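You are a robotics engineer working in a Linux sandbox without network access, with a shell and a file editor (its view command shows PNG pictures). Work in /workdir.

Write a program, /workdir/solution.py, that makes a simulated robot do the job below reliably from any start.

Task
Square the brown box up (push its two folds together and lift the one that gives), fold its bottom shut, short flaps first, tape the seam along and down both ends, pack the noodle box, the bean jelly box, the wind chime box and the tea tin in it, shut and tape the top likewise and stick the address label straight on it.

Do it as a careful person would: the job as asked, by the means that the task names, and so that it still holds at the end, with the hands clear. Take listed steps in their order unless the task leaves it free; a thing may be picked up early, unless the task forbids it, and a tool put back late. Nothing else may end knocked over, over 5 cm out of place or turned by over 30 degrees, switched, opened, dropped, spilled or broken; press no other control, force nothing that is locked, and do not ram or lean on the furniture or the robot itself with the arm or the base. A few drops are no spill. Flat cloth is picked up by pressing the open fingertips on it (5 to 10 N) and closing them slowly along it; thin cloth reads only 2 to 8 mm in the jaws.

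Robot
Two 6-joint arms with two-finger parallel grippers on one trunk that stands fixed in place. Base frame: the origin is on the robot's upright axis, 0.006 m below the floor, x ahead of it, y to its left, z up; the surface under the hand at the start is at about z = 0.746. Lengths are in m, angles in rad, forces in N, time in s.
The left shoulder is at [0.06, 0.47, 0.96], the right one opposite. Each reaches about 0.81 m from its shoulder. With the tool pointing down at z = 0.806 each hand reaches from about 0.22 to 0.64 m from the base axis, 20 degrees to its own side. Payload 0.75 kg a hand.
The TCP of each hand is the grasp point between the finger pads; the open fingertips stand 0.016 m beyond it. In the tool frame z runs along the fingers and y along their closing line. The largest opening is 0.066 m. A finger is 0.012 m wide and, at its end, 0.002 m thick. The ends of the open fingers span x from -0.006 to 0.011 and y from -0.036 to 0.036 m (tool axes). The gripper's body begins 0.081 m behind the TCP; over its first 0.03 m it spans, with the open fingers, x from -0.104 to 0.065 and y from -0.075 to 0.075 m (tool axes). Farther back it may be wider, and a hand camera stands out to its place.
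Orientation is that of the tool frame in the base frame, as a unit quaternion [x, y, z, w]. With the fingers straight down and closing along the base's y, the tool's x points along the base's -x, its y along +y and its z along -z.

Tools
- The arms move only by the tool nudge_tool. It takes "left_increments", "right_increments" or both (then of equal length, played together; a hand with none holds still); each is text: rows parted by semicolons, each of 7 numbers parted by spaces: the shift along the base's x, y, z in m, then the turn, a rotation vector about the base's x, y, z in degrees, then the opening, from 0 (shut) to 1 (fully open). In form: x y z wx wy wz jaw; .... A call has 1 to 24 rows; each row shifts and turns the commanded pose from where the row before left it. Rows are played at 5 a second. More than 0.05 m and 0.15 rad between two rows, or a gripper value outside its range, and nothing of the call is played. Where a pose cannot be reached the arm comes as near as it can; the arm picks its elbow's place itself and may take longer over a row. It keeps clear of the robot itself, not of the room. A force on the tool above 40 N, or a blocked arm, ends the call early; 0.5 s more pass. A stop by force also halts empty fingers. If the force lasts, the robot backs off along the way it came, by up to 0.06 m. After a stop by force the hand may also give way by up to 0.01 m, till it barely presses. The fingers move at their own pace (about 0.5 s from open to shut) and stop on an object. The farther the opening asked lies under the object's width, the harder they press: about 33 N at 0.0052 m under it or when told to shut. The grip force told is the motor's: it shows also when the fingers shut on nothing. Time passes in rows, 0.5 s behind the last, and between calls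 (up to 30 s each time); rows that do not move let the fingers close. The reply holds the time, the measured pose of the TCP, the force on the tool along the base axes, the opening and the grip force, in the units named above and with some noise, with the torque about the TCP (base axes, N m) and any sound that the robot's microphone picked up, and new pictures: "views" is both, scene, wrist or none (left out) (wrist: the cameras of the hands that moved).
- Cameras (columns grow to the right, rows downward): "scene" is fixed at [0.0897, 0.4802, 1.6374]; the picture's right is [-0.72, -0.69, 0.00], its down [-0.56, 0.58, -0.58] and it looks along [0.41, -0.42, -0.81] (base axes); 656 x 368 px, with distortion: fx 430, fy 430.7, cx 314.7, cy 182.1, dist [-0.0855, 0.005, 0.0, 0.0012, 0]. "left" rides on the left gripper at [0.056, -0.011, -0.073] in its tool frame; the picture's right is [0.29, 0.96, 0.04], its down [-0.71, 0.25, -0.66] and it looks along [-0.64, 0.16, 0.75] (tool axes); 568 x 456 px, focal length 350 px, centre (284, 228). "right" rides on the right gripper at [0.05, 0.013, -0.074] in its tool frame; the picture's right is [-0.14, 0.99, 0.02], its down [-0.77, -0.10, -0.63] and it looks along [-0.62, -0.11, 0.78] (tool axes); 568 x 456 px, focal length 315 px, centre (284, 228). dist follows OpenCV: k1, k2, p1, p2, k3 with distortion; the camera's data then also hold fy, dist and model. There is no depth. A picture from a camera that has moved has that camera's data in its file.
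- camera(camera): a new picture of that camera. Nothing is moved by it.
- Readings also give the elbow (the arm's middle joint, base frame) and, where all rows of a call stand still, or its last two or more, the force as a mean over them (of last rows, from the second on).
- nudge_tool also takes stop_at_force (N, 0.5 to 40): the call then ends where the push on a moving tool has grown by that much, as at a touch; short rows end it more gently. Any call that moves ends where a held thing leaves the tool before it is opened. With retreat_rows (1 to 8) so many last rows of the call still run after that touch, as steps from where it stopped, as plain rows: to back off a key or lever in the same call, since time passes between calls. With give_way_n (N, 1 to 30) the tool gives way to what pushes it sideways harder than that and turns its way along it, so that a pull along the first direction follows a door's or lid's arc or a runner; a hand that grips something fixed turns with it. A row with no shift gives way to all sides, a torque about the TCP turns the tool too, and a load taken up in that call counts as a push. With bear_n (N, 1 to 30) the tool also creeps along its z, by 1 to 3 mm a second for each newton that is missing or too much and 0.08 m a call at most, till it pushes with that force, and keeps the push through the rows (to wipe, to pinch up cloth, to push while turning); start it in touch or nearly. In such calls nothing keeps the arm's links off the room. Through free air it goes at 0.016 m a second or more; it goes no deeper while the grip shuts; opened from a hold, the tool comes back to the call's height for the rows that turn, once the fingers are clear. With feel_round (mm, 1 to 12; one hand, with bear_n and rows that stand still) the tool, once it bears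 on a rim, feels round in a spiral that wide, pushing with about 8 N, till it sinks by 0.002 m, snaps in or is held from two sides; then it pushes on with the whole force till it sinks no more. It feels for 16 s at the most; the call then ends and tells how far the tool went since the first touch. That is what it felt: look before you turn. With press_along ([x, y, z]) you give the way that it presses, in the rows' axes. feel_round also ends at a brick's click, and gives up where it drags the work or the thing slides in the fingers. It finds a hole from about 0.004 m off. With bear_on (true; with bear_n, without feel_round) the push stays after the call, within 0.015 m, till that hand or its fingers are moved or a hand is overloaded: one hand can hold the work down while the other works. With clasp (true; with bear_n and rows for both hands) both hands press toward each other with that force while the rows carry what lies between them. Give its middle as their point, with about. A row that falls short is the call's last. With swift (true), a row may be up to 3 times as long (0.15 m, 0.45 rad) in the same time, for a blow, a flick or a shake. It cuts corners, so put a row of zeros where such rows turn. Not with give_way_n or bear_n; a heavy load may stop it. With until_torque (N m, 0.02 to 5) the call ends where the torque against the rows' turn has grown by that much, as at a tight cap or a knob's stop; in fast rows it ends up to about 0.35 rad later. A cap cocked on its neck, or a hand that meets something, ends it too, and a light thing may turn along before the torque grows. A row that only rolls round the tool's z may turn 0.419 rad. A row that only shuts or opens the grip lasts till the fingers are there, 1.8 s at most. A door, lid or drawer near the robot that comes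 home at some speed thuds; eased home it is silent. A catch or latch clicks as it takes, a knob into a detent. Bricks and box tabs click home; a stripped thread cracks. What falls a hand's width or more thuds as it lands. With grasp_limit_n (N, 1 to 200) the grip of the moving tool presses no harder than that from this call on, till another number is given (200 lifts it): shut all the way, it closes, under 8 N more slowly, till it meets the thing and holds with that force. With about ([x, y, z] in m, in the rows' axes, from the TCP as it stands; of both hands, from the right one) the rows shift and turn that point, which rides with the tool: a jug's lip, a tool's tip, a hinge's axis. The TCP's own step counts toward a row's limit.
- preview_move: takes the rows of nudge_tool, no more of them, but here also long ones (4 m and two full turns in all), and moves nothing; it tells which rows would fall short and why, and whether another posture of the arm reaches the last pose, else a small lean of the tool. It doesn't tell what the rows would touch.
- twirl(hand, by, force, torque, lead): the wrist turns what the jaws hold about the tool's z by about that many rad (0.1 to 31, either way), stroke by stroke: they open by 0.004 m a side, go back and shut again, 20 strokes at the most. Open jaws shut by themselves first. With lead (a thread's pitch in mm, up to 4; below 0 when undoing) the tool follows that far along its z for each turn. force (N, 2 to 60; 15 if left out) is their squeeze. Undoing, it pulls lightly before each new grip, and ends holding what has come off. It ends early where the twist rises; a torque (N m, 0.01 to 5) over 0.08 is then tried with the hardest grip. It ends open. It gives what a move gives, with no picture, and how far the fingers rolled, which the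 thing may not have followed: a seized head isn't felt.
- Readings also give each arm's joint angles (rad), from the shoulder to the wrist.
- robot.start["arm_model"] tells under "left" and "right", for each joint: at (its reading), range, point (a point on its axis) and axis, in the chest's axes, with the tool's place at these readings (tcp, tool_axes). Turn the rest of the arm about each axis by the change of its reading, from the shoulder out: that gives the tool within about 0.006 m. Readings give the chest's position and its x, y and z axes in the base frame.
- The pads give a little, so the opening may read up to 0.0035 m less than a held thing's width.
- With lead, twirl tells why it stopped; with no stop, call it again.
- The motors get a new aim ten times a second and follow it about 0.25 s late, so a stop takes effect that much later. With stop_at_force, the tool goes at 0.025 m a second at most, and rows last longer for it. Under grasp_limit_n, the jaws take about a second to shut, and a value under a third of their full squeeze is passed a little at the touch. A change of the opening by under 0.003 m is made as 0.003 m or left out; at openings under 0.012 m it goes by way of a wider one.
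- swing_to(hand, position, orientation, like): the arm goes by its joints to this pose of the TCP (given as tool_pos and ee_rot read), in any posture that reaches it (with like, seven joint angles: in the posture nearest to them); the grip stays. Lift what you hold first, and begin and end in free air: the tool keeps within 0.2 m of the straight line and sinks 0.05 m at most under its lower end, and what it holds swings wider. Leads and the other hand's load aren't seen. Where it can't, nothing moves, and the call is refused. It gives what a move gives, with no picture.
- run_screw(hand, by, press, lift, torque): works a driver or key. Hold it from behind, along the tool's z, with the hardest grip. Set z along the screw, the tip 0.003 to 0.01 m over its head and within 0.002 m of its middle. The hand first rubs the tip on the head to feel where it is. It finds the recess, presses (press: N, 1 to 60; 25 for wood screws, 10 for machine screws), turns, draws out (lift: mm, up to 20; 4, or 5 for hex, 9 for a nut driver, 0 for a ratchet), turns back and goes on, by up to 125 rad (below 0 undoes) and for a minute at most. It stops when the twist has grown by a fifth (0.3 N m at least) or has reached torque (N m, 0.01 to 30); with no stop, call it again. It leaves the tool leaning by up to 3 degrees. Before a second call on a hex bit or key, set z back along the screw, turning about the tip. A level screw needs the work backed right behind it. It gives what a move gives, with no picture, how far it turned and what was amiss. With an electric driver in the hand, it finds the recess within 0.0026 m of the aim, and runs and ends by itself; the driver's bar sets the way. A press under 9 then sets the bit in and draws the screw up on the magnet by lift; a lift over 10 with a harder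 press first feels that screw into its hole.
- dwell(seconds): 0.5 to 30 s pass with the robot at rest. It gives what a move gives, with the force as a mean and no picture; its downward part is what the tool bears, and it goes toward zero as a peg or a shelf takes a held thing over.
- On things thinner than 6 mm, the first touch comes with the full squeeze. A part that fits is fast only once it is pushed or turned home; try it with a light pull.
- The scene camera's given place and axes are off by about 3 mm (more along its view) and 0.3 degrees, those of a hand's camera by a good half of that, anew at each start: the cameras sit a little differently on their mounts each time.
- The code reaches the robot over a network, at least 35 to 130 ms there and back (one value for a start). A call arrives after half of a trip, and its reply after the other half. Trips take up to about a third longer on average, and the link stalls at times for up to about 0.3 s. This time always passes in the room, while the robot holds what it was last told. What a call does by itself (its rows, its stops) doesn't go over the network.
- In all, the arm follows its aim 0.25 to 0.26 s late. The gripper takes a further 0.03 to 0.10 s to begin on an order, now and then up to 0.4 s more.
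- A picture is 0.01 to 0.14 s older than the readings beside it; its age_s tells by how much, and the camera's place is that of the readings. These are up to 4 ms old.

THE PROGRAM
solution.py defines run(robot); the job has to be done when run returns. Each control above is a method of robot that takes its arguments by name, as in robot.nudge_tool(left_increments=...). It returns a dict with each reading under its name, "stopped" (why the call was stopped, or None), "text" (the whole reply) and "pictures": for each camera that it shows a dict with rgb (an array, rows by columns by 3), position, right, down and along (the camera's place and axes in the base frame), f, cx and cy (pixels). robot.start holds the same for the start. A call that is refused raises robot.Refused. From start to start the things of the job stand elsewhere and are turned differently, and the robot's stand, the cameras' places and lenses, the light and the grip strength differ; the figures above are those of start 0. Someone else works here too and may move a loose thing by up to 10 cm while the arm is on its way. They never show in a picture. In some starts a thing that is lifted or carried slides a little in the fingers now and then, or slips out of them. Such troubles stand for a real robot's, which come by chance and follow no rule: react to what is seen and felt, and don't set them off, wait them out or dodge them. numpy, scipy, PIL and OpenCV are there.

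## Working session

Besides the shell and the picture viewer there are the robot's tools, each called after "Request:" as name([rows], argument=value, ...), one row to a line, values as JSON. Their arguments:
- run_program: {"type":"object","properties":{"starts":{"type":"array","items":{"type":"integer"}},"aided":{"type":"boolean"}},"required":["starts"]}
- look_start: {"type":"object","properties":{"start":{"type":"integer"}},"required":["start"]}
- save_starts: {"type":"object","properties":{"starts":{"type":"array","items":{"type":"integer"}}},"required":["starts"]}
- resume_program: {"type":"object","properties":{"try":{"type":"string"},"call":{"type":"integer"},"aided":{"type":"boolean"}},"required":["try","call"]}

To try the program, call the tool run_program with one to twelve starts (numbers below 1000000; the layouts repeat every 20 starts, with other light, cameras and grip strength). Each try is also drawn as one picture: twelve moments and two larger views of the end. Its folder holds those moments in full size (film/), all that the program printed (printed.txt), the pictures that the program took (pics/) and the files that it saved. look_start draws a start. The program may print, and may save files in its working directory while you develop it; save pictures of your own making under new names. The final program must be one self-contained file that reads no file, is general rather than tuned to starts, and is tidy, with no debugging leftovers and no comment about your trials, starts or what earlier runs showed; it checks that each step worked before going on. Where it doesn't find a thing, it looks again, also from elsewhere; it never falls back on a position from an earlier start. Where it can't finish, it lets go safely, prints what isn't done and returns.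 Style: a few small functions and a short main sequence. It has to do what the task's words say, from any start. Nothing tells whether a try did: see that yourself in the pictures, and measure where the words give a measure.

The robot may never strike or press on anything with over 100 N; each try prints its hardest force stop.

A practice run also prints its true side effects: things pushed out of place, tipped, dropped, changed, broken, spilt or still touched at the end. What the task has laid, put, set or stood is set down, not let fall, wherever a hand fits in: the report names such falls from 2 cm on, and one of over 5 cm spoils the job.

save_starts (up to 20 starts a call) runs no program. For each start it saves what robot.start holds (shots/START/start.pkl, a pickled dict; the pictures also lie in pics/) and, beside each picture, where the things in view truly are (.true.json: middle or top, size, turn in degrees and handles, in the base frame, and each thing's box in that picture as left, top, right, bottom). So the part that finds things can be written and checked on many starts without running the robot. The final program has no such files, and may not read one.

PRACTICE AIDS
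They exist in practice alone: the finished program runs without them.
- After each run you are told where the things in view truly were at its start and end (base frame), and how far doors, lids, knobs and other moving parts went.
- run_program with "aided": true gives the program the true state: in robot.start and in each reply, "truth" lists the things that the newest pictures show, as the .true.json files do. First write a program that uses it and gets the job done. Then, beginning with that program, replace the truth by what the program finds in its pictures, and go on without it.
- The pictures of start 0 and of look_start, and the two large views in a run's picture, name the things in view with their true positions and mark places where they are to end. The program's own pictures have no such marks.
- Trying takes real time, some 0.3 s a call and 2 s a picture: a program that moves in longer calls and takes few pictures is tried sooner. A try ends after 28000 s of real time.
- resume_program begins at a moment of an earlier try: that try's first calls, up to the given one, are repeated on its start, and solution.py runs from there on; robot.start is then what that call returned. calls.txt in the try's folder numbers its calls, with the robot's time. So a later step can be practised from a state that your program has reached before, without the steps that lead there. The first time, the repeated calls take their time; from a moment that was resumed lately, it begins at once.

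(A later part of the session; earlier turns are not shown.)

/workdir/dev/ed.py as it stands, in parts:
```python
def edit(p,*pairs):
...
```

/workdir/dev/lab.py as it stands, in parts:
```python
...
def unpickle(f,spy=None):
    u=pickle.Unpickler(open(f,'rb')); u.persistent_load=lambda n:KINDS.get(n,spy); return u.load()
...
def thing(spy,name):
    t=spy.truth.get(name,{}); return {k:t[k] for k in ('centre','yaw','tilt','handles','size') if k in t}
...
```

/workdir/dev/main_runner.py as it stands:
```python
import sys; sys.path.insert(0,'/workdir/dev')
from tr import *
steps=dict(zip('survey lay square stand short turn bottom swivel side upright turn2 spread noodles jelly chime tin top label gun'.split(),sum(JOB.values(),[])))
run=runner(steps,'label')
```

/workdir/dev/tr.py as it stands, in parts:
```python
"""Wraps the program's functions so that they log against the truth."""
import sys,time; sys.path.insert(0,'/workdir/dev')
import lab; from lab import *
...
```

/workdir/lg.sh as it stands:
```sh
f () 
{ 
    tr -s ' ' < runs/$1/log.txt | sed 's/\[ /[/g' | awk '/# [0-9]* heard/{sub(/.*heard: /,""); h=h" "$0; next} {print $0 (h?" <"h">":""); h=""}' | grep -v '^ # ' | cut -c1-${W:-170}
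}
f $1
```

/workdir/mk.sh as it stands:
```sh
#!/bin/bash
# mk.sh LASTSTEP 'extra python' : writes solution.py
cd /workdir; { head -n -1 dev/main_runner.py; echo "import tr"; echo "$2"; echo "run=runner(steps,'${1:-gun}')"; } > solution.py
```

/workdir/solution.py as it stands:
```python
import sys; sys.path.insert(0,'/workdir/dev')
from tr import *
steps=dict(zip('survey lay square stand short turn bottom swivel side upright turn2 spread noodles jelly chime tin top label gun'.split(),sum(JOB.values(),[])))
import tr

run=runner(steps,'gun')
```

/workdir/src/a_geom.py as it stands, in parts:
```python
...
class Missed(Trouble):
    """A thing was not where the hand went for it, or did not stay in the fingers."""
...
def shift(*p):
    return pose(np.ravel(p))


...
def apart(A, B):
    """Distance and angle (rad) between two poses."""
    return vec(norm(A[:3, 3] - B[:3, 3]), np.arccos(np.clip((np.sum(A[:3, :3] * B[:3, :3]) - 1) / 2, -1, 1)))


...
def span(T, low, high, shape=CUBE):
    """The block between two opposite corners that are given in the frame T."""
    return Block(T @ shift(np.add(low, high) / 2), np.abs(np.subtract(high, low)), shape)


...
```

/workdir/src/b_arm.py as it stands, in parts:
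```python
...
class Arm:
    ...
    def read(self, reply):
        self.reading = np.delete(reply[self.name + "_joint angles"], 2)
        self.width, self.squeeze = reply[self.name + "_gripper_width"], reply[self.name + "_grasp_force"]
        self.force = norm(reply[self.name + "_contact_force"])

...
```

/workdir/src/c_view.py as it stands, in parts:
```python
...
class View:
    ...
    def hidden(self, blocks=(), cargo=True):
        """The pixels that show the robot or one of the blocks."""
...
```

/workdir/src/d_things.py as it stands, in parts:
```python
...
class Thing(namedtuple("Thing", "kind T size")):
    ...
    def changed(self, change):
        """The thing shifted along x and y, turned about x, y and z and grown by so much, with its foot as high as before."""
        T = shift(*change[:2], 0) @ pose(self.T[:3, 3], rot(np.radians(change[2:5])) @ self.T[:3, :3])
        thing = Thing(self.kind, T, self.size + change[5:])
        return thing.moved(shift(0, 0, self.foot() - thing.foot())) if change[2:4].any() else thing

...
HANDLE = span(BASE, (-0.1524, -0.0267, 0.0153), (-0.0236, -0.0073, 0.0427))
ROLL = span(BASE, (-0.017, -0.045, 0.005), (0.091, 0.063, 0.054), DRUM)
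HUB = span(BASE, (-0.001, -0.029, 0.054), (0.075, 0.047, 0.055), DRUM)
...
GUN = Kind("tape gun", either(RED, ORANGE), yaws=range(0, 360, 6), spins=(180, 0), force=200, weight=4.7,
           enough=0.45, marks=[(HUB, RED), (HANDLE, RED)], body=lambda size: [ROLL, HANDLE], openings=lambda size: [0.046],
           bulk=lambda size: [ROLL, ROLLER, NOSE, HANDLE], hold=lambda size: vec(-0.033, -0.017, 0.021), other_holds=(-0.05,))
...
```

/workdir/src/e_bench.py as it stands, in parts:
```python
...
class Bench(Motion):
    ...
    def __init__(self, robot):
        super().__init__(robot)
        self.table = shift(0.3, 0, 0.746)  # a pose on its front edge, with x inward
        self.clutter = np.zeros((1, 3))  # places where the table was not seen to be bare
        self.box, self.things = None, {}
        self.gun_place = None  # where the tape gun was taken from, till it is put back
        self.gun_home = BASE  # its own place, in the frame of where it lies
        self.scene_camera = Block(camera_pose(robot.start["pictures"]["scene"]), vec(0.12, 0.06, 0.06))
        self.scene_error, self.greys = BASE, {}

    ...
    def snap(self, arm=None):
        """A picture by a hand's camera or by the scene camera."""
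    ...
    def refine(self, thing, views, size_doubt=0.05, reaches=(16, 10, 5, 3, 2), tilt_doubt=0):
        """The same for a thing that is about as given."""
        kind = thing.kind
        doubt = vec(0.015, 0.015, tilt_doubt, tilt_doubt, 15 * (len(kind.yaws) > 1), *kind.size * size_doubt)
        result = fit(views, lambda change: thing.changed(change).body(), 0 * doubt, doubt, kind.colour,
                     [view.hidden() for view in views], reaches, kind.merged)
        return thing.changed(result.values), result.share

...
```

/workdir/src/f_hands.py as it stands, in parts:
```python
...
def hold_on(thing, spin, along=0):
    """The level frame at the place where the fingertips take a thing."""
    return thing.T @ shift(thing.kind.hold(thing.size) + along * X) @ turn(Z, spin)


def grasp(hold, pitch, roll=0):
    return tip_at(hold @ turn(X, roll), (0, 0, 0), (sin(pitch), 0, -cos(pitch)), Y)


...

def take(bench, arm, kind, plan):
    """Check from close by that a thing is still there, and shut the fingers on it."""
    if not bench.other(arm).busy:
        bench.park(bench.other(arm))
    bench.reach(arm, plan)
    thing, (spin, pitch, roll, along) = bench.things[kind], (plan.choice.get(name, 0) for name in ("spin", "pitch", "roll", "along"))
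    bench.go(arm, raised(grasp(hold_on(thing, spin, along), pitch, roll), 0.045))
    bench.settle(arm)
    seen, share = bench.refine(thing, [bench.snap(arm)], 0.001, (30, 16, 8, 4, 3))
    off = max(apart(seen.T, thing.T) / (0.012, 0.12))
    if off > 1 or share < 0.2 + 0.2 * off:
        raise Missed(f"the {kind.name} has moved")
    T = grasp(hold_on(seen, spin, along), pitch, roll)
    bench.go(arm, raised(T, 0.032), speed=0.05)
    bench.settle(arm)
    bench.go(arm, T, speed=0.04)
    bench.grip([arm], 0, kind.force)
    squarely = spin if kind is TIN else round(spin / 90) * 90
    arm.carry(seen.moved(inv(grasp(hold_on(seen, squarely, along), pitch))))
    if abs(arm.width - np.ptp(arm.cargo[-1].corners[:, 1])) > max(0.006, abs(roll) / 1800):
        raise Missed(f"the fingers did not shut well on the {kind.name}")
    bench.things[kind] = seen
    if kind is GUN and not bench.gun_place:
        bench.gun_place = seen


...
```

View /workdir/tmp/a.png

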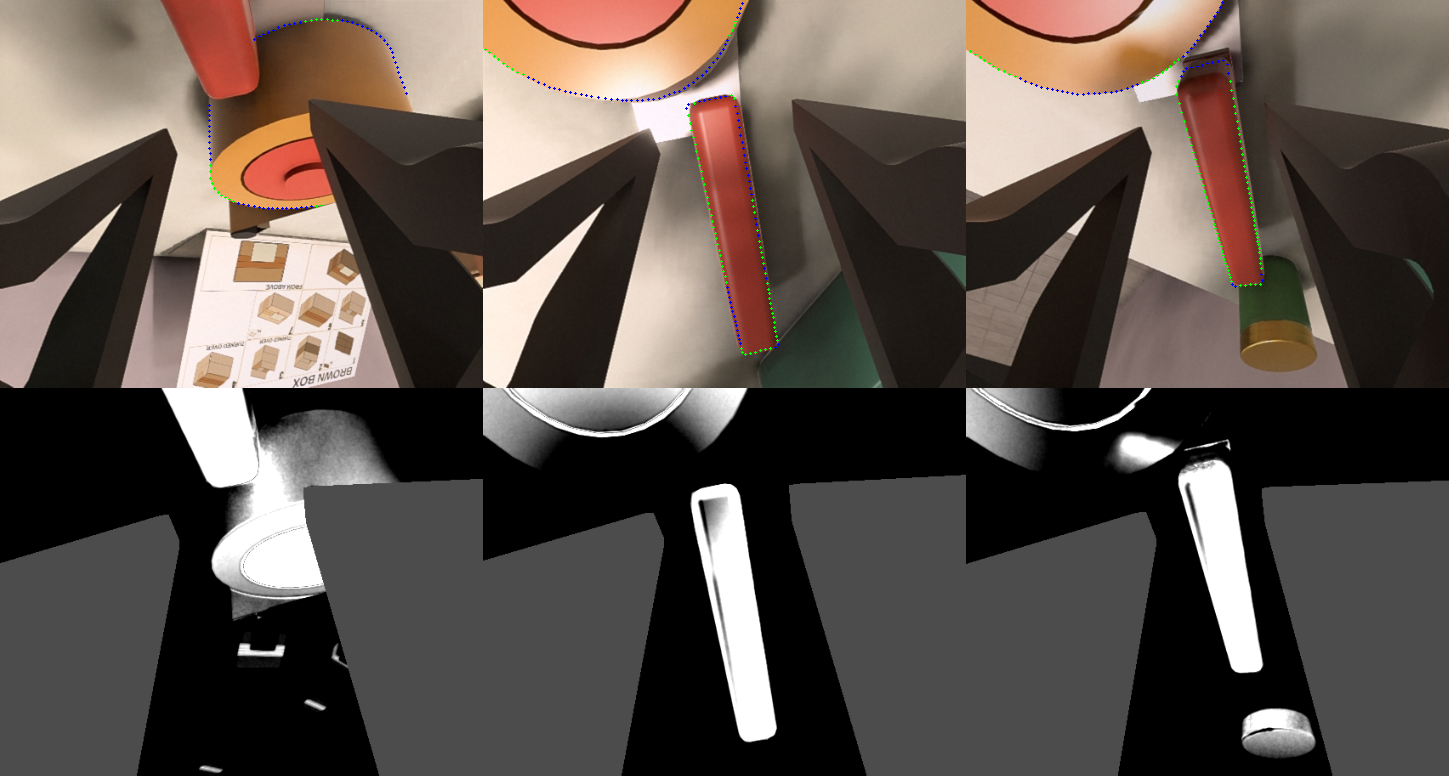

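```bash
cd /workdir && python3 - <<'E'
import sys; sys.path.insert(0,'/workdir/dev')
from tr import *
import tr; tr.log=lambda *a:None; tr.keep=lambda *a:None
import glob
NECK=span(BASE,(-0.08,-0.0267,0.0153),(-0.0236,-0.0073,0.0427))
n=0
for f in sorted(glob.glob('runs/1[78]*/fit_*_close.pkl')):
    r,views,blocks,b=unpickle(f)
    if len(blocks)!=2 or len(blocks[0].shape)==8 or len(views)>1: continue
    n+=1
    if r.share>.42 and n%6: continue
    g=b.things[GUN]; out=[]
    for body in ([ROLL,HANDLE],[ROLL,HANDLE,NECK]):
        GUN.body=lambda size: body
        for d in ((0,0),(.025,0),(0,.02)) if len(body)>2 else [(0,0)]:
            t=g._replace(T=g.T@shift(*d,0)); doubt=vec(.015,.015,0,0,15)
            res=fit(views,lambda c:t.changed(c).body(),0*doubt,doubt,GUN.colour,[v.hidden() for v in views],(30,16,8,4,3))
            out.append('%d/%.1f'%(res.share*100,max(apart(t.changed(res.values).T,t.T)/(.012,.12))))
    print(f[5:9]+f[14:24],*out,end=' | ')
E
```

```text
170_61/fit_624 50/0.3 51/0.3 29/1.2 36/1.4 | 170_63/fit_664 65/0.1 66/0.1 36/0.7 18/0.8 | 172_62/fit_322 52/0.4 49/0.4 27/0.9 20/0.5 | 174_62/fit_430 28/0.1 35/0.1 33/0.1 14/0.3 | 174_62/fit_449 29/0.1 36/0.1 40/0.4 15/0.3 | 174_62/fit_468 28/0.1 35/0.1 40/0.4 14/0.3 | 174_62/fit_487 28/0.1 40/0.0 39/0.6 13/0.3 | 174_62/fit_571 35/0.0 38/0.1 39/0.2 12/0.3 | 174_62/fit_590 30/0.1 35/0.1 42/0.4 11/0.3 | 174_62/fit_609 29/0.1 36/0.1 34/0.1 14/0.3 | 174_62/fit_628 27/0.0 40/0.0 35/0.0 14/0.3 | 174_62/fit_711 28/0.1 34/0.1 33/0.1 12/0.3 | 174_62/fit_730 26/0.1 34/0.1 35/0.1 13/0.3 | 174_62/fit_750 29/0.1 37/0.1 43/0.2 13/0.3 | 174_62/fit_769 30/0.1 35/0.1 35/0.3 14/0.4 | 175_62/fit_430 26/0.1 35/0.1 35/0.1 13/0.3 | 178_62/fit_430 35/0.1 40/0.1 46/0.3 16/0.4 | 178_62/fit_452 33/0.0 39/0.0 43/0.1 16/0.4 |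 178_62/fit_475 34/0.3 42/0.2 43/0.2 23/0.3 | 178_62/fit_497 35/0.1 40/0.1 41/0.3 24/0.3 | 178_62/fit_584 36/0.2 39/0.2 43/0.2 21/0.3 | 178_62/fit_607 36/0.1 40/0.1 44/0.1 24/0.3 | 179_62/fit_430 34/0.0 39/0.0 46/0.4 16/0.4 | 179_62/fit_452 34/0.4 40/0.0 45/0.4 17/0.4 | 179_62/fit_474 37/0.2 42/0.1 40/0.2 23/0.3 | 179_62/fit_496 36/0.1 40/0.1 40/0.1 25/0.3 | 179_62/fit_583 34/0.1 38/0.1 42/0.1 24/0.2 | 179_62/fit_605 37/0.1 41/0.1 43/0.2 24/0.3 | 179_62/fit_627 40/0.2 43/0.3 39/0.7 19/0.2 | 180_62/fit_782 56/0.4 52/0.4 20/0.3 14/0.5 | 180_65/fit_721 69/0.3 69/0.3 44/0.2 16/0.6 | 180_69/fit_087 43/0.1 45/0.1 28/0.8 18/0.7 | 180_69/fit_851 39/0.2 35/0.2 26/0.8 18/0.6 | 183_70/fit_231 63/0.1 58/0.1 26/0.7 21/0.9 | 183_73/fit_093 60/0.1 58/0.1 29/0.1 23/0.5 | 183_74/fit_100 26/0.4 43/0.1 34/1.7 10/0.3 | 183_74/fit_101 20/0.3 36/0.1 33/1.5 9/0.2 | 183_74/fit_274 61/0.0 64/0.0 54/0.8 22/1.0 | 183_74/fit_747 22/0.4 36/0.1 24/1.8 8/0.2 | 183_74/fit_762 18/0.4 39/0.1 31/1.4 9/0.1 | 183_74/fit_777 25/0.3 35/0.1 32/1.6 12/0.5 | 183_74/fit_792 19/0.4 42/0.1 35/1.6 8/0.5 | 183_74/fit_858 19/0.4 31/0.1 32/1.5 8/0.2 | 183_74/fit_873 24/0.3 38/0.1 34/1.5 10/0.2 | 183_74/fit_888 22/0.4 39/0.1 30/1.4 9/0.4 | 183_74/fit_903 24/0.3 36/0.1 26/1.5 6/0.1 | 183_74/fit_969 21/0.4 40/0.1 33/1.5 9/0.1 | 183_74/fit_985 22/0.2 32/0.1 34/1.6 10/0.2 | 183_82/fit_135 49/0.3 48/0.3 28/0.3 23/1.7 | 
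```

```bash
cd /workdir && python3 - <<'E'
import sys; sys.path.insert(0,'/workdir/dev'); from ed import edit
edit('d','''ROLL = span(''','''NECK = span(BASE, (-0.08, -0.0267, 0.0153), (-0.0236, -0.0073, 0.0427))  # the part of the handle that is in view from close by
ROLL = span(''','body=lambda size: [ROLL, HANDLE]','body=lambda size: [ROLL, HANDLE, NECK]')
edit('e','''        self.gun_place = None  #''','''        self.doubted = BASE  # where a thing last did not look right from close by
        self.gun_place = None  #''')
edit('f','''def take(bench, arm, kind, plan):
    """Check from close by that a thing is still there, and shut the fingers on it."""''','''def from_close_by(bench, arm, thing):
    """The thing as the hand over it sees it. A poor view stops the hand, unless a second search has found the thing unmoved."""
    seen, share = bench.refine(thing, [bench.snap(arm)], 0.001, (30, 16, 8, 4, 3))
    off = max(apart(seen.T, thing.T) / (0.012, 0.12))
    if off < 1 and share > 0.2 + 0.2 * off:
        return seen
    if apart(thing.T, bench.doubted)[0] < 0.006:
        return thing
    bench.doubted = thing.T
    raise Missed(f"the {thing.kind.name} has moved")


def take(bench, arm, kind, plan):
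    """Check that a thing is still there, and shut the fingers on it."""''',
('''    seen, share = bench.refine(thing, [bench.snap(arm)], 0.001, (30, 16, 8, 4, 3))
    off = max(apart(seen.T, thing.T) / (0.012, 0.12))
    if off > 1 or''','    T = grasp(hold_on(seen, spin, along)'),'''    seen = from_close_by(bench, arm, thing)
''')
s=open('dev/lab.py').read(); open('dev/lab.py','w').write(s+"\nBench.doubted=BASE\n")
E
sed -n '36,68p' src/f_hands.py; ./mk.sh gun; grep "183_start74" ckpt/index.txt | tail -2
```

```text
def from_close_by(bench, arm, thing):
    """The thing as the hand over it sees it. A poor view stops the hand, unless a second search has found the thing unmoved."""
    seen, share = bench.refine(thing, [bench.snap(arm)], 0.001, (30, 16, 8, 4, 3))
    off = max(apart(seen.T, thing.T) / (0.012, 0.12))
    if off < 1 and share > 0.2 + 0.2 * off:
        return seen
    if apart(thing.T, bench.doubted)[0] < 0.006:
        return thing
    bench.doubted = thing.T
    raise Missed(f"the {thing.kind.name} has moved")


def take(bench, arm, kind, plan):
    """Check that a thing is still there, and shut the fingers on it."""
    if not bench.other(arm).busy:
        bench.park(bench.other(arm))
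    bench.reach(arm, plan)
    thing, (spin, pitch, roll, along) = bench.things[kind], (plan.choice.get(name, 0) for name in ("spin", "pitch", "roll", "along"))
    bench.go(arm, raised(grasp(hold_on(thing, spin, along), pitch, roll), 0.045))
    bench.settle(arm)
    seen = from_close_by(bench, arm, thing)
    T = grasp(hold_on(seen, spin, along), pitch, roll)
    bench.go(arm, raised(T, 0.032), speed=0.05)
    bench.settle(arm)
    bench.go(arm, T, speed=0.04)
    bench.grip([arm], 0, kind.force)
    squarely = spin if kind is TIN else round(spin / 90) * 90
    arm.carry(seen.moved(inv(grasp(hold_on(seen, squarely, along), pitch))))
    if abs(arm.width - np.ptp(arm.cargo[-1].corners[:, 1])) > max(0.006, abs(roll) / 1800):
        raise Missed(f"the fingers did not shut well on the {kind.name}")
    bench.things[kind] = seen
top 183_start74 683 1344.0_1.3731_1.2189_6.5160
label 183_start74 736 1439.5_1.4873_1.2543_6.7850
```

Request:
resume_program(try="183_start74", call=736, aided=true)

```text
start 74: the program ran to its end; ended at 1490 s after 32 calls; force stops 0; side effects: none; picture: runs/184_start74/film.png
truly, at the start (base frame, m): brown box middle [0.49, 0.052, 0.737], turned -87.0 degrees; noodle box middle [0.544, 0.284, 0.751], turned 17.0 degrees; brown box inside top [0.445, 0.049, 0.818], turned -87.0 degrees; bean jelly box middle [0.428, 0.285, 0.75], turned -62.0 degrees; wind chime box middle [0.629, 0.416, 0.761], turned 140.0 degrees; tea tin middle [0.455, -0.286, 0.768], turned -91.0 degrees; address label middle [0.674, 0.254, 0.81], turned -100.0 degrees; brown box back bottom flap middle [0.408, -0.113, 0.746], turned to 0.0 degrees (shut 90.0, open 0.0); brown box right bottom flap middle [0.413, -0.148, 0.739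], turned to -0.0 degrees (shut 90.0, open 0.0); brown box back wall middle [0.499, -0.108, 0.746], turned to 178.0 degrees (shut 90.0, open 0.0); brown box front bottom flap middle [0.399, 0.047, 0.737], turned to 0.0 degrees (shut 90.0, open 0.0); brown box right wall middle [0.501, -0.143, 0.739], turned to 2.0 degrees (shut 90.0, open 0.0); brown box left bottom flap middle [0.4, 0.082, 0.743], turned to 0.0 degrees (shut 90.0, open 0.0); brown box left wall middle [0.488, 0.087, 0.743], turned to 2.0 degrees (shut 90.0, open 0.0); brown box back top flap middle [0.59, -0.103, 0.746], turned to 0.0 degrees (shut 90.0, open 0.0); brown box right top flap middle [0.588, -0.138, 0.739], turned to -0.0 degrees (shut 90.0, open 0.0)
truly, at the end (base frame, m): brown box middle [0.516, 0.043, 0.787], turned -38.0 degrees; noodle box middle [0.449, -0.04, 0.758], turned -126.0 degrees; bean jelly box middle [0.456, -0.048, 0.788], turned -126.0 degrees; wind chime box middle [0.467, 0.033, 0.768], turned 142.0 degrees; address label middle [0.444, -0.044, 0.84], turned -128.0 degrees; magazine bundle middle [0.555, 0.552, 0.751], turned -82.0 degrees
truly, parts that move: brown box back bottom flap turns from 90 (shut) to 0 (open) degrees: 0 at the start, 0 to 90.3 on the way, 90 at the end; brown box right bottom flap turns from 90 (shut) to 0 (open) degrees: -0 at the start, -0 to 148 on the way, 89.7 at the end; brown box back wall turns from 90 (shut) to 0 (open) degrees: 178 at the start, 45 to 178 on the way, 87.8 at the end; brown box front bottom flap turns from 90 (shut) to 0 (open) degrees: 0 at the start, -1.7 to 90.3 on the way, 90 at the end; brown box right wall turns from 90 (shut) to 0 (open) degrees: 2 at the start, 2 to 135 on the way, 92.2 at the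 end; brown box left bottom flap turns from 90 (shut) to 0 (open) degrees: 0 at the start, 0 to 147.4 on the way, 89.7 at the end; brown box left wall turns from 90 (shut) to 0 (open) degrees: 2 at the start, 2 to 135 on the way, 92.2 at the end; brown box back top flap turns from 90 (shut) to 0 (open) degrees: 0 at the start, -86.7 to 90.5 on the way, 90.2 at the end
```

```bash
cd /workdir && ls && ./lg.sh 184_start74 | tail -30; cat build.sh mk.sh
```

```text
build.sh
ckpt
dev
dry.sh
last.sh
lg.sh
logs.sh
mk.sh
old
pics
runs
shots
show.sh
solution.py
src
st.sh
start0
tl.sh
tmp
 locate tape [2 -4 0] 0.71 near
 slide gun
 close tape [2 -5 1] z3 [38] change [-0.2 -0.7]
 width +2.2
 locate tape [2 -5 0] 0.68 near
 gun home [-3. -2.] 1
 by [0.079 -0.031]
CKPT gun 184_start74 760 t=1478
#!/bin/bash
# the real, self-contained program
cd /workdir; cat src/*.py | grep -v '^ *print(\("\|np\)' > solution.py; python3 -c "import ast;ast.parse(open('solution.py').read())"; wc -l solution.py
#!/bin/bash
# mk.sh LASTSTEP 'extra python' : writes solution.py
cd /workdir; { head -n -1 dev/main_runner.py; echo "import tr"; echo "$2"; echo "run=runner(steps,'${1:-gun}')"; } > solution.py
```

```bash
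cd /workdir && wc -l src/*.py && awk 'length>130{print FILENAME": "FNR": "length}' src/*.py && grep -n "not_dark" src/*.py
```

```text
   179 src/a_geom.py
   382 src/b_arm.py
   272 src/c_view.py
   151 src/d_things.py
   267 src/e_bench.py
   289 src/f_hands.py
   455 src/g_box.py
   183 src/h_tape.py
    86 src/i_label.py
    82 src/j_main.py
  2346 total
src/b_arm.py: 187: 142
src/d_things.py: 68: 131
src/e_bench.py: 216: 131
src/f_hands.py: 55: 133
src/f_hands.py: 110: 134
src/f_hands.py: 157: 134
src/f_hands.py: 205: 133
src/g_box.py: 132: 138
src/g_box.py: 178: 132
src/g_box.py: 222: 144
src/g_box.py: 294: 136
src/g_box.py: 366: 132
src/h_tape.py: 31: 135
src/i_label.py: 14: 143
src/i_label.py: 16: 139
src/i_label.py: 35: 138
src/c_view.py:110:def not_dark(view):
```

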